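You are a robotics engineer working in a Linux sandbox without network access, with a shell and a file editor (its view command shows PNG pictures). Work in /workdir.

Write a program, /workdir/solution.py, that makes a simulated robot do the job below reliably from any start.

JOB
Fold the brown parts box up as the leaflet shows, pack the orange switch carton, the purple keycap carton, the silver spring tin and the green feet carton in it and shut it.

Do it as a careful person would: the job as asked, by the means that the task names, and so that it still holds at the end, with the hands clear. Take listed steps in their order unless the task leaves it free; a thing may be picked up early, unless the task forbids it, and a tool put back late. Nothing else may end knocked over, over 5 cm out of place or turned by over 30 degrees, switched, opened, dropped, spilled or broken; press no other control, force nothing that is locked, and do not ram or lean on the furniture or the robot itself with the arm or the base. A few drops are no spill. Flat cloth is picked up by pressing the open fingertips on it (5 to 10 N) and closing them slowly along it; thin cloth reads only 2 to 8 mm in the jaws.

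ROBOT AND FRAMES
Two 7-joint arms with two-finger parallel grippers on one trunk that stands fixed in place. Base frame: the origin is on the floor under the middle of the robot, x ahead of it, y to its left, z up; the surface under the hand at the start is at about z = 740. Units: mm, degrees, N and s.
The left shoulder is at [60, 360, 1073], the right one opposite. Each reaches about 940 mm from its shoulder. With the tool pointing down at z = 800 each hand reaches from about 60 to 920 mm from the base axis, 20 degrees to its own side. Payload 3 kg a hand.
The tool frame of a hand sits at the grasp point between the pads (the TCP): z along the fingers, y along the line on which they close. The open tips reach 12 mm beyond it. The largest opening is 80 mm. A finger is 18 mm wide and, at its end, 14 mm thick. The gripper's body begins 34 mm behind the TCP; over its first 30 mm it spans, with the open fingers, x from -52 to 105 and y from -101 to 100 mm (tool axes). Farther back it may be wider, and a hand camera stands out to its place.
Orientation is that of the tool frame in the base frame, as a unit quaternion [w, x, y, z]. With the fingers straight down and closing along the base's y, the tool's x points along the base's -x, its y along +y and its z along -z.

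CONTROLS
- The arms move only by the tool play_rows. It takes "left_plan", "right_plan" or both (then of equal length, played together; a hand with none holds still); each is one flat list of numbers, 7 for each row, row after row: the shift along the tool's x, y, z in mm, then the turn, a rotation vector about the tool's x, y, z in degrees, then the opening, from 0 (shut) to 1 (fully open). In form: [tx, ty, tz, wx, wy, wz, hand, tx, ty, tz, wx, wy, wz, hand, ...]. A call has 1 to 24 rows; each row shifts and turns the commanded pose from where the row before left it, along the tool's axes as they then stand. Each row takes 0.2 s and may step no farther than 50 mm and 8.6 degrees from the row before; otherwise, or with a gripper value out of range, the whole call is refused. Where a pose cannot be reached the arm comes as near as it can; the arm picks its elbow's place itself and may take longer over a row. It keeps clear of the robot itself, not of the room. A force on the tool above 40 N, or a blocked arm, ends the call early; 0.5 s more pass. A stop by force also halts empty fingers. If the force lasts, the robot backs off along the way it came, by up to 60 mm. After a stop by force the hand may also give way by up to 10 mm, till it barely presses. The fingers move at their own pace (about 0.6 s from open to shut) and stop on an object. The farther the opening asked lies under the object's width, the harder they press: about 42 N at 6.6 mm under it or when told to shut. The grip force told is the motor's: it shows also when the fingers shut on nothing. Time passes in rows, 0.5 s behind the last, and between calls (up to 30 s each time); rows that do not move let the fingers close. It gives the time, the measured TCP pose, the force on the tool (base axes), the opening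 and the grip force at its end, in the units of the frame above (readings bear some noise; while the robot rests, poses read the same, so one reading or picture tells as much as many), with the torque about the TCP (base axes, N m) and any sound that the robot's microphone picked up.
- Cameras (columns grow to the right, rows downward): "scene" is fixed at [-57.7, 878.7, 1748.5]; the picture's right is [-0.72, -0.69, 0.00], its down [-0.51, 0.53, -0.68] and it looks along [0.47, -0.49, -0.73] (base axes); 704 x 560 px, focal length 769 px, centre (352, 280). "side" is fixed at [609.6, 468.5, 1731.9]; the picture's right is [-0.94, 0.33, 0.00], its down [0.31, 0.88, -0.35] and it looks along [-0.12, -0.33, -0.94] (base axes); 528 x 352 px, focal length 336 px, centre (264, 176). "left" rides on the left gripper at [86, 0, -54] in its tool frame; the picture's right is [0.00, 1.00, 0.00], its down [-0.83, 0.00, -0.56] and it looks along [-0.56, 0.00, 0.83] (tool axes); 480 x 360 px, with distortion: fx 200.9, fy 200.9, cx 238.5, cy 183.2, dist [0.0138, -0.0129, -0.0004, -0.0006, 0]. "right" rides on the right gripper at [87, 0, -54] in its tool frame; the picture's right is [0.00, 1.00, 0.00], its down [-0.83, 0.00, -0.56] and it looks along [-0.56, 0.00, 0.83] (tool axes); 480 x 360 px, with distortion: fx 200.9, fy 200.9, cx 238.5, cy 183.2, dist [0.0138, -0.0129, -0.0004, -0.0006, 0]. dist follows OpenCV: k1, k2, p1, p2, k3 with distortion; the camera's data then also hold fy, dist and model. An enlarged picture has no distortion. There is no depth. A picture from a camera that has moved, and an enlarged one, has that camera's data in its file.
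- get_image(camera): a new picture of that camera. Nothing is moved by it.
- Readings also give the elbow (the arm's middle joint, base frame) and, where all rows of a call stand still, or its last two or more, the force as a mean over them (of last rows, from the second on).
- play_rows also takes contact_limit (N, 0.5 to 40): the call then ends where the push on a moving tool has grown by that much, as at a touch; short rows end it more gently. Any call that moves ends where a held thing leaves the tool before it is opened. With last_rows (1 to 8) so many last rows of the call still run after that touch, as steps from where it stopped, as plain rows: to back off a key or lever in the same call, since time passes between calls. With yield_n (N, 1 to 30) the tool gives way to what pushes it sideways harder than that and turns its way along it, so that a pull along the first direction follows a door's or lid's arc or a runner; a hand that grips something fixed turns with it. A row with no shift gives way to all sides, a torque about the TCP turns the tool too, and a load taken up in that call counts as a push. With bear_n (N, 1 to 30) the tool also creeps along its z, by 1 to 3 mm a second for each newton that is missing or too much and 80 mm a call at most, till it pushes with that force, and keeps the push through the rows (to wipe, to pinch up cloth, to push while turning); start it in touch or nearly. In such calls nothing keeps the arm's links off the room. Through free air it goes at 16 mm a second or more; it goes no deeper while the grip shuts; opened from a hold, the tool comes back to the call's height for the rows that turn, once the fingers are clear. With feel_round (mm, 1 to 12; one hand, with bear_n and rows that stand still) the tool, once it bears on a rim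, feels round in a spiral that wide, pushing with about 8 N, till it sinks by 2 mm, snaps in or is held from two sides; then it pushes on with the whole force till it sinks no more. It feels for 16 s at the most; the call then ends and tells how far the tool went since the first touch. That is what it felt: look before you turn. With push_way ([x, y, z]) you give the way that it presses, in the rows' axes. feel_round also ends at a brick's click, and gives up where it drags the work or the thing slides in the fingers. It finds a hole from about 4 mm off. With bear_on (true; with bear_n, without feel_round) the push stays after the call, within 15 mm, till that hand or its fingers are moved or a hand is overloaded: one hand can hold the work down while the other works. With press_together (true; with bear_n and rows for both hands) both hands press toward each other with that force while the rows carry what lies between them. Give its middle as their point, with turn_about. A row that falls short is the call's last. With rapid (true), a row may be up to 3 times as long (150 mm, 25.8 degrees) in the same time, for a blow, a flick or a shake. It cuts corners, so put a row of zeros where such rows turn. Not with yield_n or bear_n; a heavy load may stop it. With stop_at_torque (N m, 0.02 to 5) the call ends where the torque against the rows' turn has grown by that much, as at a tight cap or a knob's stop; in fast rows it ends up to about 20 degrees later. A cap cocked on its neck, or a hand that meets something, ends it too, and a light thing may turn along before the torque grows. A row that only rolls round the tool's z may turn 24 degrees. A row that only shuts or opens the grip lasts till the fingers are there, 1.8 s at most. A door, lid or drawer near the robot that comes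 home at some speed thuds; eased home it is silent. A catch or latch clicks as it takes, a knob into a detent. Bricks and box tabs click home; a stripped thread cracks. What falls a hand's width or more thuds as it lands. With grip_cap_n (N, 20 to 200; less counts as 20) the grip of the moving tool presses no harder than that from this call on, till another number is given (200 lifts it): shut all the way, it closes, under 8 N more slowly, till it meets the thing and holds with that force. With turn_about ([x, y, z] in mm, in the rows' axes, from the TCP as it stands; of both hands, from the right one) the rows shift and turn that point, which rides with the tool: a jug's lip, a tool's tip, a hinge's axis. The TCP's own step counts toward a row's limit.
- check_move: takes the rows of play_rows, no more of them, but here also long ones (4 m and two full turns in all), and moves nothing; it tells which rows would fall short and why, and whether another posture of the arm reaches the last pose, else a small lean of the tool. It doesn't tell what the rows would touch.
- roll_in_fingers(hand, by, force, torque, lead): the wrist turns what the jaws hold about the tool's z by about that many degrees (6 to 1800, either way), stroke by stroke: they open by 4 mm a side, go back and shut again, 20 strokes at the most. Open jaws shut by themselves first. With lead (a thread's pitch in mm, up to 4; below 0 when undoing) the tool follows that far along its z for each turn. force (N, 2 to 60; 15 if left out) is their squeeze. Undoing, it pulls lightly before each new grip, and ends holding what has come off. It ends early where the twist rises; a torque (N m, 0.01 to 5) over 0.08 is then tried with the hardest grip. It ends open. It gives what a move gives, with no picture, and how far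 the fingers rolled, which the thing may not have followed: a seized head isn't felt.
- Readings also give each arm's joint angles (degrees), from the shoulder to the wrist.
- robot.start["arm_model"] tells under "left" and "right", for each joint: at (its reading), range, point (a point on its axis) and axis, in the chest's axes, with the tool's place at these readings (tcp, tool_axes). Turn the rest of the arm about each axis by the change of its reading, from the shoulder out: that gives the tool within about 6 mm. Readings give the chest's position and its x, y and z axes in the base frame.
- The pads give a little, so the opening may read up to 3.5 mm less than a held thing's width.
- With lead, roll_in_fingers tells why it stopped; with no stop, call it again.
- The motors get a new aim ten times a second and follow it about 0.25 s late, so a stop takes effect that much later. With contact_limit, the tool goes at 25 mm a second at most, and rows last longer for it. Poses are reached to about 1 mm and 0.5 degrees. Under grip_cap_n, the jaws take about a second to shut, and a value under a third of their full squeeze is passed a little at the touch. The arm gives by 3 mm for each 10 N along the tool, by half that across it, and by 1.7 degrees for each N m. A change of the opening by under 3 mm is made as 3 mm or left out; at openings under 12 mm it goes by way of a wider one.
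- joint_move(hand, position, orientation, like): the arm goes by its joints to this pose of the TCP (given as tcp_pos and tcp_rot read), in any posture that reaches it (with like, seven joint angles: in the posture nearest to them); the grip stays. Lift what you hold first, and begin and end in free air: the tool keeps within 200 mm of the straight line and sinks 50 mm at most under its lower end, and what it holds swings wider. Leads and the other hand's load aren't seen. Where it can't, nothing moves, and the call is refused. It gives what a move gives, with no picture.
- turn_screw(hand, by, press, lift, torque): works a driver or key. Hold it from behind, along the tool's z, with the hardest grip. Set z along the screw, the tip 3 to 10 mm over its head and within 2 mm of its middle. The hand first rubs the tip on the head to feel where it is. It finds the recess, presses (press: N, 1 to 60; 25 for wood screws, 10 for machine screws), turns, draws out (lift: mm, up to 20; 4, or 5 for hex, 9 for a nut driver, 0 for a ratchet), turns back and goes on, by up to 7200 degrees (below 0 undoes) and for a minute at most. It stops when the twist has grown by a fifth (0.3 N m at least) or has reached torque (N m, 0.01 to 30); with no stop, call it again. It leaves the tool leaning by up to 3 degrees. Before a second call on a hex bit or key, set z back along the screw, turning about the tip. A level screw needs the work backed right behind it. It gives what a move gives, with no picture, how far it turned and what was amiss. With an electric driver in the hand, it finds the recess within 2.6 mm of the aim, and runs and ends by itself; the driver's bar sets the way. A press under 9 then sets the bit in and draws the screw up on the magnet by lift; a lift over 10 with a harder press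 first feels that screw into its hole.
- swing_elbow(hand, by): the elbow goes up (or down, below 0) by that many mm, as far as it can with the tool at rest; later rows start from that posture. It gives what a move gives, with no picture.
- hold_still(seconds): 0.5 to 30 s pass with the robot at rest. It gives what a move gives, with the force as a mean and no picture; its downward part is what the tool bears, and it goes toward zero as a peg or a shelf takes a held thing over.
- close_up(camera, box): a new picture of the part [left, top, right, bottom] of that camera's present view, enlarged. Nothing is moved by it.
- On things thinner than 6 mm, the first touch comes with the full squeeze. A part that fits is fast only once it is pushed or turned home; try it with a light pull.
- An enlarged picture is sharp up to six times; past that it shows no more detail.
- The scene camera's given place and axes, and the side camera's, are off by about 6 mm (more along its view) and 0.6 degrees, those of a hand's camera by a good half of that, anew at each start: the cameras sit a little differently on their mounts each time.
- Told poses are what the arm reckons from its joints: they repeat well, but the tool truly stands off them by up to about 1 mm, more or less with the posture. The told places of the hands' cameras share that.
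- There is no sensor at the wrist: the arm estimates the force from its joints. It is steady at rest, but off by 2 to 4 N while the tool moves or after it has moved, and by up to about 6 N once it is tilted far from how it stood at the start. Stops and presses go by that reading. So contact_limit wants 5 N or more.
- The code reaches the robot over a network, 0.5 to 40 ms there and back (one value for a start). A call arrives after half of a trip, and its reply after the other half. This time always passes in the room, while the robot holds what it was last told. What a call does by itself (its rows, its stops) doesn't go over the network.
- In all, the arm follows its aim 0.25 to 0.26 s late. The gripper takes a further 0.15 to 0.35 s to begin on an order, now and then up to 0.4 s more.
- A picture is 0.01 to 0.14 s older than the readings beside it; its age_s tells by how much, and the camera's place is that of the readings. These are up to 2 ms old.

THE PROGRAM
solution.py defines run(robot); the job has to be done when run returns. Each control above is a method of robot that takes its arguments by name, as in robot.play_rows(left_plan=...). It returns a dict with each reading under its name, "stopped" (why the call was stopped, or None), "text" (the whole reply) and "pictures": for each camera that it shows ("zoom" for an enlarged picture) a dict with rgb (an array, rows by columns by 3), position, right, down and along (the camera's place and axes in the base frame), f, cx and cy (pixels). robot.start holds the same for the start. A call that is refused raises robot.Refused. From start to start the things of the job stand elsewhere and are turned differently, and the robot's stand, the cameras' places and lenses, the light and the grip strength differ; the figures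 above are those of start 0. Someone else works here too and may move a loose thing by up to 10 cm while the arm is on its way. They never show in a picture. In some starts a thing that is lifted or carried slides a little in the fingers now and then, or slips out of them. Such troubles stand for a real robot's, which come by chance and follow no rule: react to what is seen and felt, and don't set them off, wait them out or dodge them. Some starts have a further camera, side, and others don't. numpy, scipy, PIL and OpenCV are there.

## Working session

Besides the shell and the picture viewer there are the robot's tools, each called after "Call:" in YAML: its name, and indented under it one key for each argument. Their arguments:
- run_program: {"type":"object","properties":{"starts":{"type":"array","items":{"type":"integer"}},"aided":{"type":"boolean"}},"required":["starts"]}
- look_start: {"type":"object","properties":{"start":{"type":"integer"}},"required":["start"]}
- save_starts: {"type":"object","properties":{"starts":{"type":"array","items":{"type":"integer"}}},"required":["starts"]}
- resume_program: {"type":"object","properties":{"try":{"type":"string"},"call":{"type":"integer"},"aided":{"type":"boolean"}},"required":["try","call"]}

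Start 0 reads:
time: 0.0
left_tcp_pos: [519.6, 241.9, 997.3]
left_tcp_rot: [0.0, -0.002, 1.0, 0.0]
left_wrist_force: [0.0, 0.0, 0.0]
left_ft_torque: [0.0, 0.0, 0.0]
left_gripper_width: 80.1
left_grip_force: 0.0
left_joint angles: [8.3, -6.9, 6.1, 138.3, 1.0, 48.6, 13.9]
left_elbow: [100.9, 345.0, 1397.0]
right_tcp_pos: [580.4, -149.3, 1051.3]
right_tcp_rot: [0.0, -0.001, 1.0, 0.0]
right_wrist_force: [0.0, 0.0, 0.0]
right_ft_torque: [0.0, 0.0, 0.0]
right_gripper_width: 80.1
right_grip_force: 0.1
right_joint angles: [17.3, 3.4, 4.8, 117.3, -0.4, 59.4, 22.3]
right_elbow: [154.1, -323.2, 1384.0]
chest position: [-0.1, -0.1, 1072.9]
chest axes: [[1.0, 0.0004, 0.0], [-0.0004, 1.0, 0.0], [0.0, 0.0, 1.0]]
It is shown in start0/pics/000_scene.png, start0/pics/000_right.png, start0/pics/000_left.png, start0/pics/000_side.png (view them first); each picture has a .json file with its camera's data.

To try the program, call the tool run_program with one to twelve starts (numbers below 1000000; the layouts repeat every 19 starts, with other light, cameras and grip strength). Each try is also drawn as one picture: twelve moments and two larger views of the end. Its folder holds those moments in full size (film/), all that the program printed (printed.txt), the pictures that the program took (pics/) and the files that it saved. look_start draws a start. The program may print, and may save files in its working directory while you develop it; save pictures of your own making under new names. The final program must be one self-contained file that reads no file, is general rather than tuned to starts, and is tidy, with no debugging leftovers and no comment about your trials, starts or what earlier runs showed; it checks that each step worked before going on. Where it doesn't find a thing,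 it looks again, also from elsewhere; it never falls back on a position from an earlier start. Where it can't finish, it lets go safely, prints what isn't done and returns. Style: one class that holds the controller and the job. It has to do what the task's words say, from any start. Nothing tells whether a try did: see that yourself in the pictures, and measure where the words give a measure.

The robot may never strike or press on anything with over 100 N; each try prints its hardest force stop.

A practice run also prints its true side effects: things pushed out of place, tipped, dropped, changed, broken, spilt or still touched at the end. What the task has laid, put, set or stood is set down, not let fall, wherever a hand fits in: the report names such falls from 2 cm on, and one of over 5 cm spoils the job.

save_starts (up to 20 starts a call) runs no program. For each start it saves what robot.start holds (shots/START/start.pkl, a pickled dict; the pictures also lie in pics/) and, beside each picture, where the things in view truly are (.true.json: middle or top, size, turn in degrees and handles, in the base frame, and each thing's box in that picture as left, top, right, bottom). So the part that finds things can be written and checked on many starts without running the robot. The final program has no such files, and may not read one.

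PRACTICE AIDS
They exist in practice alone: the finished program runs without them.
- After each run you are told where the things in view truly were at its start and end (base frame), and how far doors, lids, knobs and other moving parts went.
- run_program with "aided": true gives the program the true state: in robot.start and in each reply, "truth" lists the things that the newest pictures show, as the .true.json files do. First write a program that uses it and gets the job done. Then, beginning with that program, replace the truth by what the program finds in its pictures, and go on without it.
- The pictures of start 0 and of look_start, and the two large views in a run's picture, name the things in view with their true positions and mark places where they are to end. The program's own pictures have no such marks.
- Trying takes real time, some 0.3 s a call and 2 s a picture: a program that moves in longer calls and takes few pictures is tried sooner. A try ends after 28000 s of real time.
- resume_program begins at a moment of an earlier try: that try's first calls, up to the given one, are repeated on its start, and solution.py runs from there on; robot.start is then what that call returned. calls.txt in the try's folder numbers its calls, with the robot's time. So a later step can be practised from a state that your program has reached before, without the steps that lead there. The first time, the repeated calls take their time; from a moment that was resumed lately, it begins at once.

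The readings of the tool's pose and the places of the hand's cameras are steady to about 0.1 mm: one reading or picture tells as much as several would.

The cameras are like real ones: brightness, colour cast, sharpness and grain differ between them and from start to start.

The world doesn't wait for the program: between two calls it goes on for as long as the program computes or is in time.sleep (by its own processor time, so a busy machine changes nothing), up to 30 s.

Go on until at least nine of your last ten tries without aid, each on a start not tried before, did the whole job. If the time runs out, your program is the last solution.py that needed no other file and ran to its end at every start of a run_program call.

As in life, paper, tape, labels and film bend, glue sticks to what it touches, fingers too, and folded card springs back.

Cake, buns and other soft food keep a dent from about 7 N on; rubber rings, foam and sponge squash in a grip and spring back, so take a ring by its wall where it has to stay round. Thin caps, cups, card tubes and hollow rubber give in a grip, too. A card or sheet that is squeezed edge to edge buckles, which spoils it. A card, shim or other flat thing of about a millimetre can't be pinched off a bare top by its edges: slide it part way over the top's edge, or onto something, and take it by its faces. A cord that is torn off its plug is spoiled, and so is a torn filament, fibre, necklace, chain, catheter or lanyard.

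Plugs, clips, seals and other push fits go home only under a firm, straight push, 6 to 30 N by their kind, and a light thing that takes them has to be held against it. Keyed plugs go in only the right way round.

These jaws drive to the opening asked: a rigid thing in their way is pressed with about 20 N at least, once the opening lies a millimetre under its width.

```bash
cd /workdir; ls -laR . | head -50; nproc; free -g; python3 --version
```

```text
.:
total 16
drwxr-xr-x  4 agent agent 4096 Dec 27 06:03 .
drwxr-xr-x 22 root  root  4096 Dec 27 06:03 ..
drwxr-xr-x  2 agent agent 4096 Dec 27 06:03 pics
drwxr-xr-x  3 agent agent 4096 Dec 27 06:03 start0

./pics:
total 8
drwxr-xr-x 2 agent agent 4096 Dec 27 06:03 .
drwxr-xr-x 4 agent agent 4096 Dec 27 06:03 ..

./start0:
total 12
drwxr-xr-x 3 agent agent 4096 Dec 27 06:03 .
drwxr-xr-x 4 agent agent 4096 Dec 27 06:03 ..
drwxr-xr-x 2 agent agent 4096 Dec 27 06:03 pics

./start0/pics:
total 1436
drwxr-xr-x 2 agent agent   4096 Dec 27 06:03 .
drwxr-xr-x 3 agent agent   4096 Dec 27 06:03 ..
-rw-r--r-- 1 agent agent    273 Jan  1  1970 000_left.json
-rw-r--r-- 1 agent agent 284431 Jan  1  1970 000_left.png
-rw-r--r-- 1 agent agent    276 Jan  1  1970 000_right.json
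-rw-r--r-- 1 agent agent 264327 Jan  1  1970 000_right.png
-rw-r--r-- 1 agent agent    197 Jan  1  1970 000_scene.json
-rw-r--r-- 1 agent agent 569855 Jan  1  1970 000_scene.png
-rw-r--r-- 1 agent agent    194 Jan  1  1970 000_side.json
-rw-r--r-- 1 agent agent 316237 Jan  1  1970 000_side.png
2
               total        used        free      shared  buff/cache   available
Mem:               3           0           3           0           0           3
Swap:              0           0           0
Python 3.13.15
```

View /workdir/start0/pics/000_scene.png

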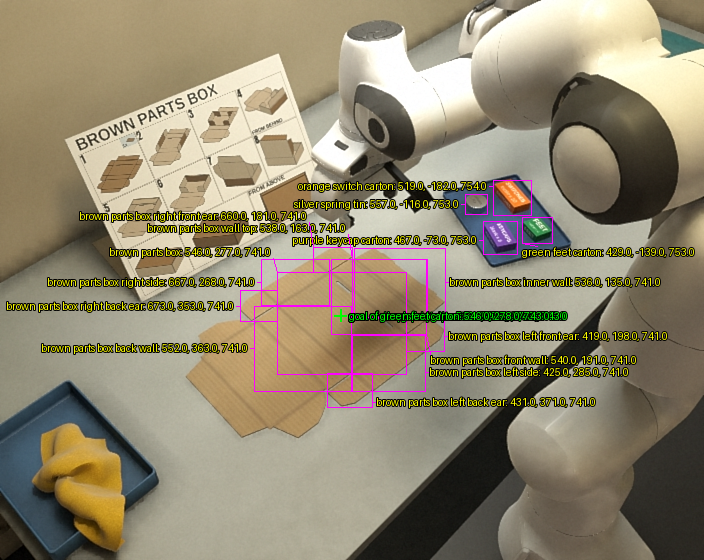

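View /workdir/start0/pics/000_side.png

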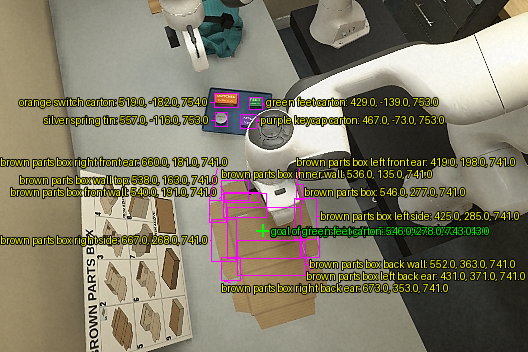

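View /workdir/start0/pics/000_left.png

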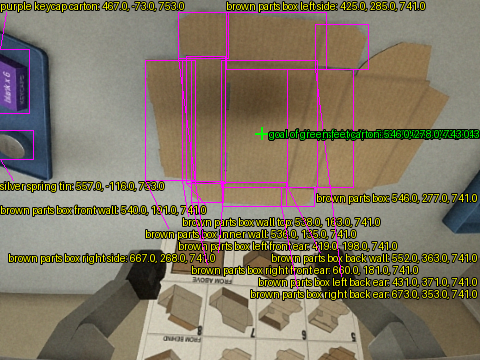

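View /workdir/start0/pics/000_right.png

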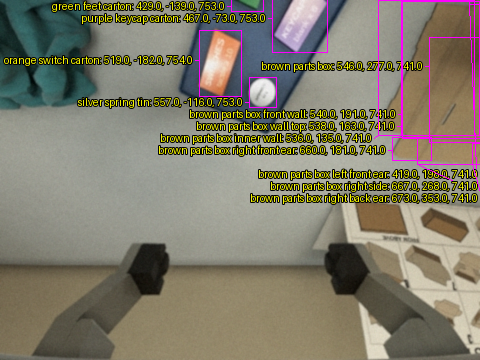

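Call:
save_starts:
  starts: [0,1,2,3,4,5,6,7,8,9,10,11,12,13,14,15,16,17,18]

```text
shots/0: start.pkl, pics/000_scene.true.json, pics/000_right.true.json, pics/000_left.true.json, pics/000_side.true.json
shots/1: start.pkl, pics/000_scene.true.json, pics/000_right.true.json, pics/000_left.true.json, pics/000_side.true.json
shots/2: start.pkl, pics/000_scene.true.json, pics/000_right.true.json, pics/000_left.true.json, pics/000_side.true.json
shots/3: start.pkl, pics/000_scene.true.json, pics/000_right.true.json, pics/000_left.true.json, pics/000_side.true.json
shots/4: start.pkl, pics/000_scene.true.json, pics/000_right.true.json, pics/000_left.true.json, pics/000_side.true.json
shots/5: start.pkl, pics/000_scene.true.json, pics/000_right.true.json, pics/000_left.true.json, pics/000_side.true.json
shots/6: start.pkl, pics/000_scene.true.json, pics/000_right.true.json, pics/000_left.true.json, pics/000_side.true.json
shots/7: start.pkl, pics/000_scene.true.json, pics/000_right.true.json, pics/000_left.true.json, pics/000_side.true.json
shots/8: start.pkl, pics/000_scene.true.json, pics/000_right.true.json, pics/000_left.true.json, pics/000_side.true.json
shots/9: start.pkl, pics/000_scene.true.json, pics/000_right.true.json, pics/000_left.true.json, pics/000_side.true.json
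shots/10: start.pkl, pics/000_scene.true.json, pics/000_right.true.json, pics/000_left.true.json, pics/000_side.true.json
shots/11: start.pkl, pics/000_scene.true.json, pics/000_right.true.json, pics/000_left.true.json, pics/000_side.true.json
shots/12: start.pkl, pics/000_scene.true.json, pics/000_right.true.json, pics/000_left.true.json, pics/000_side.true.json
shots/13: start.pkl, pics/000_scene.true.json, pics/000_right.true.json, pics/000_left.true.json, pics/000_side.true.json
shots/14: start.pkl, pics/000_scene.true.json, pics/000_right.true.json, pics/000_left.true.json, pics/000_side.true.json
shots/15: start.pkl, pics/000_scene.true.json, pics/000_right.true.json, pics/000_left.true.json, pics/000_side.true.json
shots/16: start.pkl, pics/000_scene.true.json, pics/000_right.true.json, pics/000_left.true.json, pics/000_side.true.json
shots/17: start.pkl, pics/000_scene.true.json, pics/000_right.true.json, pics/000_left.true.json, pics/000_side.true.json
shots/18: start.pkl, pics/000_scene.true.json, pics/000_right.true.json, pics/000_left.true.json, pics/000_side.true.json
```

```bash
cd /workdir; cat start0/pics/*.json; ls -R shots | head -40; pip list 2>/dev/null
```

```text
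{"position": [432.6, 242.1, 1051.2], "right": [-0.0036, 1.0, -0.001], "down": [0.8271, 0.0035, 0.5621], "along": [0.5621, 0.0013, -0.8271], "f": 200.9, "cx": 238.5, "cy": 183.2, "fy": 200.9, "dist": [0.0138, -0.0129, -0.0004, -0.0006, 0], "model": "radial", "age_s": 0.032}{"position": [494.4, -149.1, 1104.7], "right": [-0.0022, 1.0, -0.0019], "down": [0.8268, 0.0029, 0.5625], "along": [0.5625, -0.0004, -0.8268], "f": 200.9, "cx": 238.5, "cy": 183.2, "fy": 200.9, "dist": [0.0138, -0.0129, -0.0004, -0.0006, 0], "model": "radial", "age_s": 0.045}{"position": [-57.7, 878.7, 1748.5], "right": [-0.7211, -0.6929, 0.0], "down": [-0.5077, 0.5283, -0.6806], "along": [0.4715, -0.4907, -0.7327], "f": 769.3, "cx": 352.0, "cy": 280.0, "age_s": 0.075}{"position": [609.6, 468.5, 1731.9], "right": [-0.944, 0.3299, 0.0], "down": [0.3087, 0.8832, -0.3532], "along": [-0.1165, -0.3334, -0.9355], "f": 336.0, "cx": 264.0, "cy": 176.0, "age_s": 0.13}shots:
0
1
10
11
12
13
14
15
16
17
18
2
3
4
5
6
7
8
9

shots/0:
pics
start.pkl

shots/0/pics:
000_left.json
000_left.png
000_left.true.json
000_right.json
000_right.png
000_right.true.json
000_scene.json
000_scene.png
000_scene.true.json
000_side.json
000_side.png
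000_side.true.json

shots/1:
```

```bash
cd /workdir; cat shots/0/pics/000_scene.true.json; echo; python3 -c "
import pickle
s=pickle.load(open('shots/0/start.pkl','rb'))
for k,v in s.items():
    if k=='pictures':
        for c,p in v.items(): print(c,{a:(b.shape if a=='rgb' else b) for a,b in p.items()})
    else: print(k,':',v)
"; python3 -c "import cv2,numpy,scipy,PIL; print(cv2.__version__,numpy.__version__,scipy.__version__,PIL.__version__)"; python3 -c "import matplotlib"; python3 -c "import mujoco"; which gcc g++
```

```text
{"time_s": 0.0, "things": [{"name": "brown parts box", "centre": [546.0, 277.0, 741.0], "size": [193.0, 123.0, 3.0], "yaw": -4.0, "tilt": 0, "foot_top_z": [740.0, 743.0], "box": [277, 272, 406, 374]}, {"name": "orange switch carton", "centre": [519.0, -182.0, 754.0], "size": [76.0, 38.0, 20.0], "yaw": 157.0, "tilt": 0, "foot_top_z": [744.0, 764.0], "box": [493, 180, 531, 215]}, {"name": "brown parts box inside", "top": [546.0, 278.0, 743.0], "size": [166.0, 86.0], "yaw": -4.0}, {"name": "purple keycap carton", "centre": [467.0, -73.0, 753.0], "size": [62.0, 40.0, 19.0], "yaw": 150.0, "tilt": 0, "foot_top_z": [744.0, 763.0], "box": [483, 221, 517, 254]}, {"name": "silver spring tin", "centre": [557.0, -116.0, 753.0], "size": [42.0, 42.0, 18.0], "yaw": 154.0, "tilt": 0, "foot_top_z": [744.0, 762.0], "box": [465, 194, 487, 214]}, {"name": "green feet carton", "centre": [429.0, -139.0, 753.0], "size": [44.0, 36.0, 18.0], "yaw": 160.0, "tilt": 0, "foot_top_z": [744.0, 762.0], "box": [522, 217, 552, 243]}, {"name": "brown parts box front wall", "centre": [540.0, 191.0, 741.0], "moves": "turns", "axis": [-1.0, 0.07, 0.0], "pivot": [541.0, 215.0, 741.0], "now": -0.0, "shut_open": [90.0, 0.0], "box": [331, 259, 426, 334]}, {"name": "brown parts box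 wall top", "centre": [538.0, 163.0, 741.0], "moves": "turns", "axis": [-1.0, 0.07, 0.0], "pivot": [538.0, 166.0, 741.0], "now": -0.0, "shut_open": [90.0, 0.0], "box": [352, 259, 427, 318]}, {"name": "brown parts box left side", "centre": [425.0, 285.0, 741.0], "moves": "turns", "axis": [0.07, 1.0, 0.0], "pivot": [450.0, 283.0, 741.0], "now": 0.0, "shut_open": [90.0, 0.0], "box": [352, 335, 425, 391]}, {"name": "brown parts box inner wall", "centre": [536.0, 135.0, 741.0], "handles": [[535.0, 119.0, 741.0]], "moves": "turns", "axis": [-1.0, 0.07, 0.0], "pivot": [537.0, 159.0, 741.0], "now": -0.0, "shut_open": [90.0, 0.0], "box": [354, 248, 445, 317]}, {"name": "brown parts box left front ear", "centre": [419.0, 198.0, 741.0], "handles": [[427.0, 175.0, 741.0]], "moves": "turns", "axis": [-1.0, 0.07, 0.0], "pivot": [420.0, 227.0, 741.0], "now": -0.0, "shut_open": [90.0, 0.0], "box": [406, 318, 444, 351]}, {"name": "brown parts box back wall", "centre": [552.0, 363.0, 741.0], "moves": "turns", "axis": [1.0, -0.07, 0.0], "pivot": [550.0, 338.0, 741.0], "now": -0.0, "shut_open": [90.0, 0.0], "box": [254, 306, 351, 391]}, {"name": "brown parts box right side", "centre": [667.0, 268.0, 741.0], "moves": "turns", "axis": [-0.07, -1.0, 0.0], "pivot": [642.0, 270.0, 741.0], "now": 0.0, "shut_open": [90.0, 0.0], "box": [261, 259, 329, 305]}, {"name": "brown parts box right front ear", "centre": [660.0, 181.0, 741.0], "handles": [[654.0, 158.0, 741.0]], "moves": "turns", "axis": [-1.0, 0.07, 0.0], "pivot": [663.0, 210.0, 741.0], "now": -0.0, "shut_open": [90.0, 0.0], "box": [313, 247, 352, 272]}, {"name": "brown parts box left back ear", "centre": [431.0, 371.0, 741.0], "handles": [[443.0, 391.0, 741.0]], "moves": "turns", "axis": [1.0, -0.07, 0.0], "pivot": [429.0, 343.0, 741.0], "now":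 0.0, "shut_open": [90.0, 0.0], "box": [327, 373, 372, 407]}, {"name": "brown parts box right back ear", "centre": [673.0, 353.0, 741.0], "handles": [[670.0, 375.0, 741.0]], "moves": "turns", "axis": [1.0, -0.07, 0.0], "pivot": [672.0, 326.0, 741.0], "now": 0.0, "shut_open": [90.0, 0.0], "box": [240, 290, 277, 321]}]}
stopped : None
text : time: 0.0
left_tcp_pos: [519.6, 241.9, 997.3]
left_tcp_rot: [0.0, -0.002, 1.0, 0.0]
left_wrist_force: [0.0, 0.0, 0.0]
left_ft_torque: [0.0, 0.0, 0.0]
left_gripper_width: 80.1
left_grip_force: 0.0
left_joint angles: [8.3, -6.9, 6.1, 138.3, 1.0, 48.6, 13.9]
left_elbow: [100.9, 345.0, 1397.0]
right_tcp_pos: [580.4, -149.3, 1051.3]
right_tcp_rot: [0.0, -0.001, 1.0, 0.0]
right_wrist_force: [0.0, 0.0, 0.0]
right_ft_torque: [0.0, 0.0, 0.0]
right_gripper_width: 80.1
right_grip_force: 0.1
right_joint angles: [17.3, 3.4, 4.8, 117.3, -0.4, 59.4, 22.3]
right_elbow: [154.1, -323.2, 1384.0]
chest position: [-0.1, -0.1, 1072.9]
chest axes: [[1.0, 0.0004, 0.0], [-0.0004, 1.0, 0.0], [0.0, 0.0, 1.0]]
time : 0.0
left_tcp_pos : [519.6, 241.9, 997.3]
left_tcp_rot : [0.0, -0.002, 1.0, 0.0]
left_wrist_force : [0.0, 0.0, 0.0]
left_ft_torque : [0.0, 0.0, 0.0]
left_gripper_width : 80.1
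left_grip_force : 0.0
left_joint angles : [8.3, -6.9, 6.1, 138.3, 1.0, 48.6, 13.9]
left_elbow : [100.9, 345.0, 1397.0]
right_tcp_pos : [580.4, -149.3, 1051.3]
right_tcp_rot : [0.0, -0.001, 1.0, 0.0]
right_wrist_force : [0.0, 0.0, 0.0]
right_ft_torque : [0.0, 0.0, 0.0]
right_gripper_width : 80.1
right_grip_force : 0.1
right_joint angles : [17.3, 3.4, 4.8, 117.3, -0.4, 59.4, 22.3]
right_elbow : [154.1, -323.2, 1384.0]
chest position : [-0.1, -0.1, 1072.9]
chest axes : [[1.0, 0.0004, 0.0], [-0.0004, 1.0, 0.0], [0.0, 0.0, 1.0]]
scene {'position': array([ -57.7,  878.7, 1748.5]), 'right': array([-0.7211, -0.6929,  0.    ]), 'down': array([-0.5077,  0.5283, -0.6806]), 'along': array([ 0.4715, -0.4907, -0.7327]), 'f': 769.3, 'cx': 352.0, 'cy': 280.0, 'age_s': 0.075, 'rgb': (560, 704, 3)}
right {'position': array([ 494.4, -149.1, 1104.7]), 'right': array([-0.0022,  1.    , -0.0019]), 'down': array([0.8268, 0.0029, 0.5625]), 'along': array([ 5.625e-01, -4.000e-04, -8.268e-01]), 'f': 200.9, 'cx': 238.5, 'cy': 183.2, 'fy': 200.9, 'dist': array([ 0.0138, -0.0129, -0.0004, -0.0006,  0.    ]), 'model': 'radial', 'age_s': 0.045, 'rgb': (360, 480, 3)}
left {'position': array([ 432.6,  242.1, 1051.2]), 'right': array([-0.0036,  1.    , -0.001 ]), 'down': array([0.8271, 0.0035, 0.5621]), 'along': array([ 0.5621,  0.0013, -0.8271]), 'f': 200.9, 'cx': 238.5, 'cy': 183.2, 'fy': 200.9, 'dist': array([ 0.0138, -0.0129, -0.0004, -0.0006,  0.    ]), 'model': 'radial', 'age_s': 0.032, 'rgb': (360, 480, 3)}
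side {'position': array([ 609.6,  468.5, 1731.9]), 'right': array([-0.944 ,  0.3299,  0.    ]), 'down': array([ 0.3087,  0.8832, -0.3532]), 'along': array([-0.1165, -0.3334, -0.9355]), 'f': 336.0, 'cx': 264.0, 'cy': 176.0, 'age_s': 0.13, 'rgb': (352, 528, 3)}
arm_model : {'left': {'at': [8.34, -6.93, 6.07, 138.3, 0.98, 48.64, 13.86], 'range': [[-164.0, 164.0], [-99.0, 99.0], [-164.0, 164.0], [6.0, 174.0], [-164.0, 164.0], [-33.0, 179.0], [-209.0, 119.0]], 'point': [[60.0, 360.0, 0.0], [60.0, 360.0, 0.0], [22.3, 365.5, 313.7], [101.6, 345.1, 323.6], [434.0, 262.4, 131.5], [434.0, 262.4, 131.5], [519.4, 241.5, 24.4]], 'axis': [[0.0, 0.0, -1.0], [0.1451, 0.9894, 0.0], [0.1194, -0.0175, -0.9927], [0.2482, 0.9686, 0.0128], [-0.7286, 0.178, 0.6614], [0.2372, 0.9715, -0.0001], [0.0009, -0.0001, 1.0]], 'slides': [False, False, False, False, False, False, False], 'tcp': [519.3, 241.6, -75.6], 'tool_axes': [[-1.0, -0.0024, 0.0009], [-0.0024, 1.0, 0.0001], [-0.0009, 0.0001, -1.0]]}, 'right': {'at': [17.33, 3.43, 4.79, 117.26, -0.36, 59.36, 22.26], 'range': [[-164.0, 164.0], [-99.0, 99.0], [-164.0, 164.0], [6.0, 174.0], [-164.0, 164.0], [-33.0, 179.0], [-209.0, 119.0]], 'point': [[60.0, -360.0, 0.0], [60.0, -360.0, 0.0], [78.0, -354.4, 315.4], [154.3, -323.3, 310.5], [499.0, -182.6, 185.6], [499.0, -182.6, 185.6], [580.4, -149.3, 78.5]], 'axis': [[0.0, 0.0, 1.0], [-0.2979, 0.9546, 0.0], [0.0571, 0.0178, 0.9982], [-0.3765, 0.9264, 0.005], [0.7958, 0.3261, -0.5102], [-0.3794, 0.9252, -0.0004], [-0.0005, -0.0006, -1.0]], 'slides': [False, False, False, False, False, False, False], 'tcp': [580.4, -149.3, -21.5], 'tool_axes': [[-1.0, -0.0007, 0.0005], [-0.0007, 1.0, -0.0006], [-0.0005, -0.0006, -1.0]]}}
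4.12.0 2.3.5 1.16.1 12.3.0Traceback (most recent call last):
  File "<string>", line 1, in <module>
    import matplotlib
ModuleNotFoundError: No module named 'matplotlib'
which: no gcc in (/usr/local/sbin:/usr/local/bin:/usr/sbin:/usr/bin:/sbin:/bin)
which: no g++ in (/usr/local/sbin:/usr/local/bin:/usr/sbin:/usr/bin:/sbin:/bin)
```

View /workdir/shots/0/pics/000_scene.png

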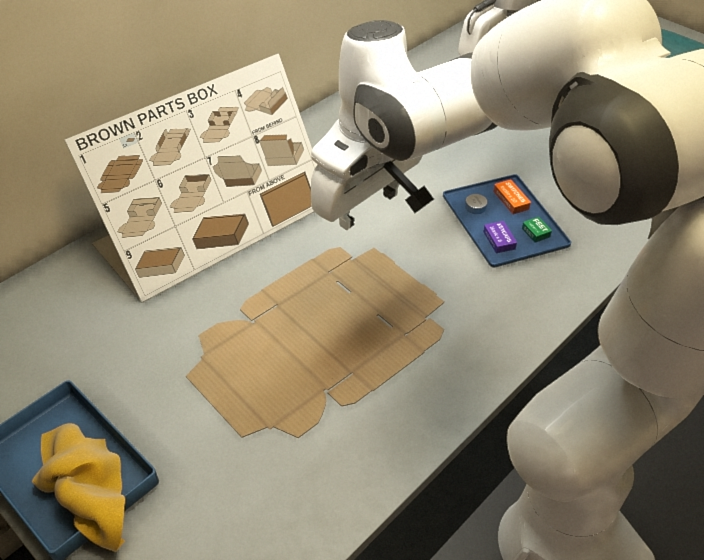

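```bash
cd /workdir; mkdir -p tmp; cat > tools_montage.py <<'E'
import sys,cv2,numpy as np
def montage(files,out,cols=3,scale=1.0,labels=None):
    ims=[cv2.imread(f) if isinstance(f,str) else f for f in files]
    h=max(i.shape[0] for i in ims);w=max(i.shape[1] for i in ims)
    rows=(len(ims)+cols-1)//cols
    M=np.zeros((rows*h,cols*w,3),np.uint8)
    for k,i in enumerate(ims):
        i=i.copy()
        if labels: cv2.putText(i,str(labels[k]),(5,25),0,0.8,(0,0,255),2)
        M[k//cols*h:k//cols*h+i.shape[0],k%cols*w:k%cols*w+i.shape[1]]=i
    if scale!=1: M=cv2.resize(M,None,fx=scale,fy=scale,interpolation=cv2.INTER_AREA if scale<1 else cv2.INTER_CUBIC)
    cv2.imwrite(out,M)
if __name__=='__main__':
    montage(sys.argv[4:],sys.argv[1],int(sys.argv[2]),float(sys.argv[3]),labels=[f.split('/')[-1][:-4] for f in sys.argv[4:]])
E
python3 -c "
from tools_montage import *
montage([f'shots/{i}/pics/000_scene.png' for i in range(1,10)],'tmp/m1.png',3,0.85,list(range(1,10)))
montage([f'shots/{i}/pics/000_scene.png' for i in range(10,19)],'tmp/m2.png',3,0.85,list(range(10,19)))
import json,pickle
for i in range(19):
    T={}
    for c in ['scene','side','left','right']:
        for t in json.load(open(f'shots/{i}/pics/000_{c}.true.json'))['things']: T[t['name']]=t
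    s=pickle.load(open(f'shots/{i}/start.pkl','rb'))
    print(i,s['left_tcp_pos'],s['right_tcp_pos'],s['chest position'],s['pictures']['scene']['position'],s['pictures']['side']['position'])
    for n,t in T.items():
        if 'size' in t: print('   ',n,t.get('centre',t.get('top')),t['size'],t['yaw'])
    print('    ',[n[16:] for n in T if 'size' not in T[n]])
"
```

```text
0 [519.6, 241.9, 997.3] [580.4, -149.3, 1051.3] [-0.1, -0.1, 1072.9] [ -57.7  878.7 1748.5] [ 609.6  468.5 1731.9]
    brown parts box [546.0, 277.0, 741.0] [193.0, 123.0, 3.0] -4.0
    orange switch carton [519.0, -182.0, 754.0] [76.0, 38.0, 20.0] 157.0
    brown parts box inside [546.0, 278.0, 743.0] [166.0, 86.0] -4.0
    purple keycap carton [467.0, -73.0, 753.0] [62.0, 40.0, 19.0] 150.0
    silver spring tin [557.0, -116.0, 753.0] [42.0, 42.0, 18.0] 154.0
    green feet carton [429.0, -139.0, 753.0] [44.0, 36.0, 18.0] 160.0
     ['front wall', 'wall top', 'left side', 'inner wall', 'left front ear', 'back wall', 'right side', 'right front ear', 'left back ear', 'right back ear']
1 [611.7, 258.9, 977.2] [553.5, -217.2, 984.5] [0.1, 0.1, 1073.0] [  43.2 1088.4 1561.3] [ 286.7  147.1 1807.7]
    brown parts box [487.0, 188.0, 741.0] [193.0, 123.0, 3.0] 44.0
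    orange switch carton [433.0, -98.0, 754.0] [76.0, 38.0, 20.0] -7.0
    brown parts box inside [486.0, 189.0, 743.0] [166.0, 86.0] 44.0
    purple keycap carton [514.0, -189.0, 753.0] [62.0, 40.0, 19.0] -14.0
    silver spring tin [415.0, -172.0, 753.0] [42.0, 42.0, 18.0] -10.0
    green feet carton [532.0, -115.0, 753.0] [44.0, 36.0, 18.0] -4.0
    blue order tray [471.0, -143.0, 746.0] [220.0, 170.0, 12.0] -10.0
     ['right side', 'right front ear', 'right back ear', 'front wall', 'wall top', 'inner wall', 'back wall', 'right lid wing', 'lid']
2 [483.8, 191.7, 1001.0] [496.5, -176.1, 1070.7] [-0.1, 0.0, 1072.8] [ 233.1  769.2 1435.8] [ 284.8  398.5 2090.9]
    brown parts box [544.0, 262.0, 741.0] [193.0, 123.0, 3.0] -35.0
    orange switch carton [584.0, -211.0, 754.0] [76.0, 38.0, 20.0] 143.0
    brown parts box inside [545.0, 263.0, 743.0] [166.0, 86.0] -35.0
    purple keycap carton [561.0, -91.0, 753.0] [62.0, 40.0, 19.0] 136.0
    silver spring tin [637.0, -156.0, 753.0] [42.0, 42.0, 18.0] 140.0
    green feet carton [508.0, -146.0, 753.0] [44.0, 36.0, 18.0] 146.0
    blue order tray [574.0, -153.0, 746.0] [220.0, 170.0, 12.0] 140.0
     ['front wall', 'wall top', 'inner wall', 'left front ear', 'right front ear', 'left side', 'right side', 'back wall', 'left back ear']
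3 [553.3, 257.2, 1054.9] [582.4, -255.1, 1053.9] [0.0, -0.1, 1073.2] [ 169.8  773.4 1524.6] [ 192.1 -126.8 1783.5]
    brown parts box [557.0, 257.0, 741.0] [193.0, 123.0, 3.0] -7.0
    orange switch carton [426.0, -258.0, 754.0] [76.0, 38.0, 20.0] 150.0
    brown parts box inside [557.0, 259.0, 743.0] [166.0, 86.0] -7.0
    purple keycap carton [388.0, -143.0, 753.0] [62.0, 40.0, 19.0] 143.0
    silver spring tin [472.0, -197.0, 753.0] [42.0, 42.0, 18.0] 147.0
    green feet carton [343.0, -204.0, 753.0] [44.0, 36.0, 18.0] 153.0
     ['front wall', 'back wall', 'wall top', 'left side', 'right side', 'inner wall', 'left back ear', 'left front ear', 'right back ear', 'right front ear']
4 [655.9, 221.5, 1049.0] [593.2, -371.3, 997.7] [0.0, -0.0, 1073.1] [ 432.4  645.7 1528.6] [ 365.2 -212.8 1792.1]
    brown parts box [554.0, 134.0, 741.0] [193.0, 123.0, 3.0] -78.0
    orange switch carton [437.0, -211.0, 754.0] [76.0, 38.0, 20.0] 50.0
    brown parts box inside [556.0, 134.0, 743.0] [166.0, 86.0] -78.0
    purple keycap carton [558.0, -193.0, 753.0] [62.0, 40.0, 19.0] 43.0
    silver spring tin [490.0, -266.0, 753.0] [42.0, 42.0, 18.0] 47.0
    green feet carton [505.0, -137.0, 753.0] [44.0, 36.0, 18.0] 53.0
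    blue order tray [496.0, -204.0, 746.0] [220.0, 170.0, 12.0] 47.0
     ['', 'left back ear', 'left lid wing', 'back wall', 'lid', 'left side', 'lid flap', 'right lid wing', 'right back ear']
5 [607.7, 212.5, 1076.6] [586.3, -255.2, 1060.6] [-0.1, 0.2, 1072.9] [ -78.4 1091.7 1965.5] [ 500.  -117.6 1768.2]
    brown parts box [642.0, 201.0, 741.0] [193.0, 123.0, 3.0] -47.0
    orange switch carton [608.0, -155.0, 754.0] [76.0, 38.0, 20.0] -15.0
    brown parts box inside [643.0, 203.0, 743.0] [166.0, 86.0] -47.0
    purple keycap carton [675.0, -257.0, 753.0] [62.0, 40.0, 19.0] -22.0
    silver spring tin [580.0, -226.0, 753.0] [42.0, 42.0, 18.0] -18.0
    green feet carton [703.0, -186.0, 753.0] [44.0, 36.0, 18.0] -12.0
    blue order tray [639.0, -205.0, 746.0] [220.0, 170.0, 12.0] -18.0
     ['front wall', 'left side', 'wall top', 'back wall', 'left front ear', 'inner wall', 'left back ear', 'right side', 'right front ear']
6 [567.9, 225.4, 1073.5] [609.3, -191.0, 1077.3] [-0.1, -0.1, 1073.1] [ 304.3 -802.1 1814.2] [ 759.4 -179.2 1827.2]
    brown parts box [581.0, 241.0, 741.0] [193.0, 123.0, 3.0] 57.0
    orange switch carton [668.0, -126.0, 754.0] [76.0, 38.0, 20.0] -25.0
    brown parts box inside [580.0, 242.0, 743.0] [166.0, 86.0] 57.0
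    purple keycap carton [717.0, -238.0, 753.0] [62.0, 40.0, 19.0] -32.0
    silver spring tin [628.0, -191.0, 753.0] [42.0, 42.0, 18.0] -28.0
    green feet carton [757.0, -173.0, 753.0] [44.0, 36.0, 18.0] -22.0
    blue order tray [690.0, -181.0, 746.0] [220.0, 170.0, 12.0] -28.0
     ['back wall', 'front wall', 'left side', 'wall top', 'left back ear', 'left front ear', 'right side', 'inner wall', 'right back ear']
7 [405.4, 66.0, 1083.1] [497.5, -329.6, 974.4] [0.1, 0.1, 1072.9] [ 559.5  731.7 1495.3] [ 454.5  169.8 1813. ]
    brown parts box [555.0, 113.0, 741.0] [193.0, 123.0, 3.0] -99.0
    orange switch carton [617.0, -130.0, 754.0] [76.0, 38.0, 20.0] -69.0
    brown parts box inside [556.0, 112.0, 743.0] [166.0, 86.0] -99.0
    purple keycap carton [574.0, -244.0, 753.0] [62.0, 40.0, 19.0] -76.0
    silver spring tin [543.0, -149.0, 753.0] [42.0, 42.0, 18.0] -72.0
    green feet carton [648.0, -225.0, 753.0] [44.0, 36.0, 18.0] -66.0
    blue order tray [595.0, -184.0, 746.0] [220.0, 170.0, 12.0] -72.0
     ['', 'inner wall', 'right front ear', 'wall top', 'front wall', 'right side', 'left front ear', 'right back ear', 'back wall']
8 [610.6, 235.2, 1001.2] [557.1, -252.5, 989.8] [-0.1, 0.1, 1072.9] [ 241.6  761.4 1531. ] [ 424.7  474.  2145.1]
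    brown parts box [525.0, 262.0, 741.0] [193.0, 123.0, 3.0] -41.0
    orange switch carton [463.0, -223.0, 754.0] [76.0, 38.0, 20.0] 103.0
    brown parts box inside [526.0, 263.0, 743.0] [166.0, 86.0] -41.0
    purple keycap carton [522.0, -117.0, 753.0] [62.0, 40.0, 19.0] 96.0
    silver spring tin [539.0, -215.0, 753.0] [42.0, 42.0, 18.0] 100.0
    green feet carton [446.0, -125.0, 753.0] [44.0, 36.0, 18.0] 106.0
    blue order tray [493.0, -173.0, 746.0] [220.0, 170.0, 12.0] 100.0
     ['right side', 'right back ear', 'back wall', 'right front ear', 'right lid wing', 'front wall', 'lid', 'wall top', 'inner wall']
9 [641.5, 252.6, 1044.3] [528.4, -159.6, 1052.5] [-0.1, 0.1, 1073.0] [  44.3  625.2 1468.8] [ 290.8   20.6 1795.4]
    brown parts box [470.0, 262.0, 741.0] [193.0, 123.0, 3.0] -133.0
    orange switch carton [456.0, -127.0, 754.0] [76.0, 38.0, 20.0] -45.0
    brown parts box inside [471.0, 261.0, 743.0] [166.0, 86.0] -133.0
    purple keycap carton [464.0, -248.0, 753.0] [62.0, 40.0, 19.0] -52.0
    silver spring tin [397.0, -174.0, 753.0] [42.0, 42.0, 18.0] -48.0
    green feet carton [523.0, -201.0, 753.0] [44.0, 36.0, 18.0] -42.0
    blue order tray [458.0, -186.0, 746.0] [220.0, 170.0, 12.0] -48.0
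    parts box leaflet [905.0, 132.0, 873.0] [420.0, 193.0, 265.0] -88.0
     ['left lid wing', 'left back ear', 'lid', 'back wall', 'left side', 'lid flap', 'left front ear', 'right lid wing']
10 [511.7, 103.7, 979.2] [564.0, -387.1, 1061.6] [-0.2, 0.1, 1073.1] [ 157.2  683.5 1558.2] [ 510.8  339.8 2193.1]
    brown parts box [512.0, 193.0, 741.0] [193.0, 123.0, 3.0] 0.0
    orange switch carton [486.0, -265.0, 754.0] [76.0, 38.0, 20.0] -167.0
    brown parts box inside [512.0, 195.0, 743.0] [166.0, 86.0] 0.0
    purple keycap carton [380.0, -207.0, 753.0] [62.0, 40.0, 19.0] -174.0
    silver spring tin [478.0, -190.0, 753.0] [42.0, 42.0, 18.0] -170.0
    green feet carton [388.0, -283.0, 753.0] [44.0, 36.0, 18.0] -164.0
     ['front wall', 'wall top', 'inner wall', 'left front ear', 'right front ear', 'left side', 'right side', 'back wall', 'left back ear', 'right back ear']
11 [505.3, 331.2, 1033.7] [634.3, -164.3, 1029.7] [0.1, -0.3, 1073.1] [ 233.5 1242.2 1612. ] [ 293.   -14.5 1809.1]
    brown parts box [491.0, 319.0, 741.0] [193.0, 123.0, 3.0] 23.0
    orange switch carton [462.0, -117.0, 754.0] [76.0, 38.0, 20.0] 15.0
    brown parts box inside [490.0, 320.0, 743.0] [166.0, 86.0] 23.0
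    purple keycap carton [570.0, -171.0, 753.0] [62.0, 40.0, 19.0] 8.0
    silver spring tin [473.0, -192.0, 753.0] [42.0, 42.0, 18.0] 12.0
    green feet carton [559.0, -96.0, 753.0] [44.0, 36.0, 18.0] 18.0
    blue order tray [514.0, -145.0, 746.0] [220.0, 170.0, 12.0] 12.0
     ['back wall', 'front wall', 'right side', 'wall top', 'right back ear', 'right front ear', 'left side', 'inner wall', 'left back ear']
12 [627.5, 307.7, 1029.5] [544.8, -315.3, 1044.7] [0.1, 0.1, 1073.0] [ 826.2 -435.6 1560.7] [ 263.4 -137.9 1717.6]
    brown parts box [597.0, 182.0, 741.0] [193.0, 123.0, 3.0] -14.0
    orange switch carton [589.0, -192.0, 754.0] [76.0, 38.0, 20.0] -155.0
    brown parts box inside [597.0, 184.0, 743.0] [166.0, 86.0] -14.0
    purple keycap carton [472.0, -156.0, 753.0] [62.0, 40.0, 19.0] -162.0
    silver spring tin [565.0, -119.0, 753.0] [42.0, 42.0, 18.0] -158.0
    green feet carton [496.0, -229.0, 753.0] [44.0, 36.0, 18.0] -152.0
    blue order tray [533.0, -173.0, 746.0] [220.0, 170.0, 12.0] -158.0
     ['lid', 'back wall', 'lid flap', 'left lid wing', 'right lid wing', 'left back ear', 'right back ear', 'left side', 'right side']
13 [521.6, 237.4, 1068.7] [526.7, -285.6, 1008.6] [0.0, 0.0, 1072.9] [ 271.3  836.9 1524.1] [ 325.6  310.6 1845.8]
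    brown parts box [464.0, 283.0, 741.0] [193.0, 123.0, 3.0] -43.0
    orange switch carton [452.0, -113.0, 754.0] [76.0, 38.0, 20.0] -62.0
    brown parts box inside [465.0, 284.0, 743.0] [166.0, 86.0] -43.0
    purple keycap carton [423.0, -231.0, 753.0] [62.0, 40.0, 19.0] -69.0
    silver spring tin [381.0, -140.0, 753.0] [42.0, 42.0, 18.0] -65.0
    green feet carton [494.0, -204.0, 753.0] [44.0, 36.0, 18.0] -59.0
    blue order tray [436.0, -169.0, 746.0] [220.0, 170.0, 12.0] -65.0
     ['', 'right side', 'right back ear', 'right front ear', 'back wall', 'front wall', 'wall top', 'inner wall', 'right lid wing']
14 [511.3, 224.8, 1034.7] [484.1, -177.9, 1057.6] [-0.1, -0.2, 1072.9] [ 208.  1032.7 1663.4] [ 273.1  490.6 2055.4]
    brown parts box [526.0, 215.0, 741.0] [193.0, 123.0, 3.0] -62.0
    orange switch carton [463.0, -165.0, 754.0] [76.0, 38.0, 20.0] 113.0
    brown parts box inside [528.0, 215.0, 743.0] [166.0, 86.0] -62.0
    purple keycap carton [502.0, -50.0, 753.0] [62.0, 40.0, 19.0] 106.0
    silver spring tin [536.0, -144.0, 753.0] [42.0, 42.0, 18.0] 110.0
    green feet carton [429.0, -71.0, 753.0] [44.0, 36.0, 18.0] 116.0
    blue order tray [483.0, -110.0, 746.0] [220.0, 170.0, 12.0] 110.0
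     ['front wall', 'back wall', 'left side', 'wall top', 'left front ear', 'inner wall', 'right side', 'left back ear', 'right front ear']
15 [408.4, 42.0, 1082.1] [551.0, -418.1, 1057.5] [0.2, -0.1, 1073.2] [ 539.3  773.4 1374.7] [ 735.4  190.3 1800.6]
    brown parts box [456.0, 42.0, 741.0] [193.0, 123.0, 3.0] -15.0
    orange switch carton [457.0, -306.0, 754.0] [76.0, 38.0, 20.0] 79.0
    brown parts box inside [457.0, 44.0, 743.0] [166.0, 86.0] -15.0
    purple keycap carton [553.0, -231.0, 753.0] [62.0, 40.0, 19.0] 72.0
    silver spring tin [529.0, -328.0, 753.0] [42.0, 42.0, 18.0] 76.0
    green feet carton [480.0, -208.0, 753.0] [44.0, 36.0, 18.0] 82.0
    blue order tray [504.0, -271.0, 746.0] [220.0, 170.0, 12.0] 76.0
     ['left side', 'front wall', 'left front ear', 'back wall', 'wall top', '', 'left back ear', 'inner wall', 'right side']
16 [578.0, 279.2, 1068.9] [627.4, -212.0, 989.2] [0.1, 0.1, 1073.0] [ 194.7  733.5 1484.7] [ 305.5  -50.5 1790. ]
    brown parts box [435.0, 203.0, 741.0] [193.0, 123.0, 3.0] -80.0
    orange switch carton [447.0, -159.0, 754.0] [76.0, 38.0, 20.0] 101.0
    brown parts box inside [436.0, 204.0, 743.0] [166.0, 86.0] -80.0
    purple keycap carton [508.0, -54.0, 753.0] [62.0, 40.0, 19.0] 94.0
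    silver spring tin [522.0, -153.0, 753.0] [42.0, 42.0, 18.0] 98.0
    green feet carton [432.0, -60.0, 753.0] [44.0, 36.0, 18.0] 104.0
    blue order tray [478.0, -109.0, 746.0] [220.0, 170.0, 12.0] 98.0
    parts box leaflet [896.0, 246.0, 873.0] [420.0, 193.0, 265.0] -98.0
     ['lid', 'left lid wing', 'back wall', 'left back ear', 'lid flap', 'right lid wing', 'left side', 'right back ear']
17 [559.6, 288.8, 1073.0] [613.7, -220.1, 1042.7] [-0.0, 0.1, 1073.0] [ -46.3  723.  1384.8] [ 314.8 -100.1 1806.1]
    brown parts box [484.0, 248.0, 741.0] [193.0, 123.0, 3.0] 44.0
    orange switch carton [415.0, -222.0, 754.0] [76.0, 38.0, 20.0] 107.0
    brown parts box inside [483.0, 249.0, 743.0] [166.0, 86.0] 44.0
    purple keycap carton [466.0, -111.0, 753.0] [62.0, 40.0, 19.0] 100.0
    silver spring tin [490.0, -208.0, 753.0] [42.0, 42.0, 18.0] 104.0
    green feet carton [391.0, -125.0, 753.0] [44.0, 36.0, 18.0] 110.0
    blue order tray [441.0, -169.0, 746.0] [220.0, 170.0, 12.0] 104.0
     ['right side', 'right front ear', 'front wall', 'right back ear', 'wall top', 'back wall', 'inner wall', 'right lid wing', 'left side']
18 [547.1, 252.5, 1042.8] [540.1, -210.9, 1046.0] [-0.2, 0.1, 1073.0] [ 258.4  693.6 1582.4] [ 250.5 -337.7 2109.6]
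    brown parts box [544.0, 266.0, 741.0] [193.0, 123.0, 3.0] 169.0
    orange switch carton [445.0, -135.0, 754.0] [76.0, 38.0, 20.0] -63.0
    brown parts box inside [543.0, 265.0, 743.0] [166.0, 86.0] 169.0
    purple keycap carton [414.0, -253.0, 753.0] [62.0, 40.0, 19.0] -70.0
    silver spring tin [374.0, -161.0, 753.0] [42.0, 42.0, 18.0] -66.0
    green feet carton [485.0, -227.0, 753.0] [44.0, 36.0, 18.0] -60.0
    blue order tray [428.0, -192.0, 746.0] [220.0, 170.0, 12.0] -66.0
     ['back wall', 'front wall', 'left side', 'wall top', 'right side', 'left back ear', 'right back ear', 'left front ear', 'inner wall']
```

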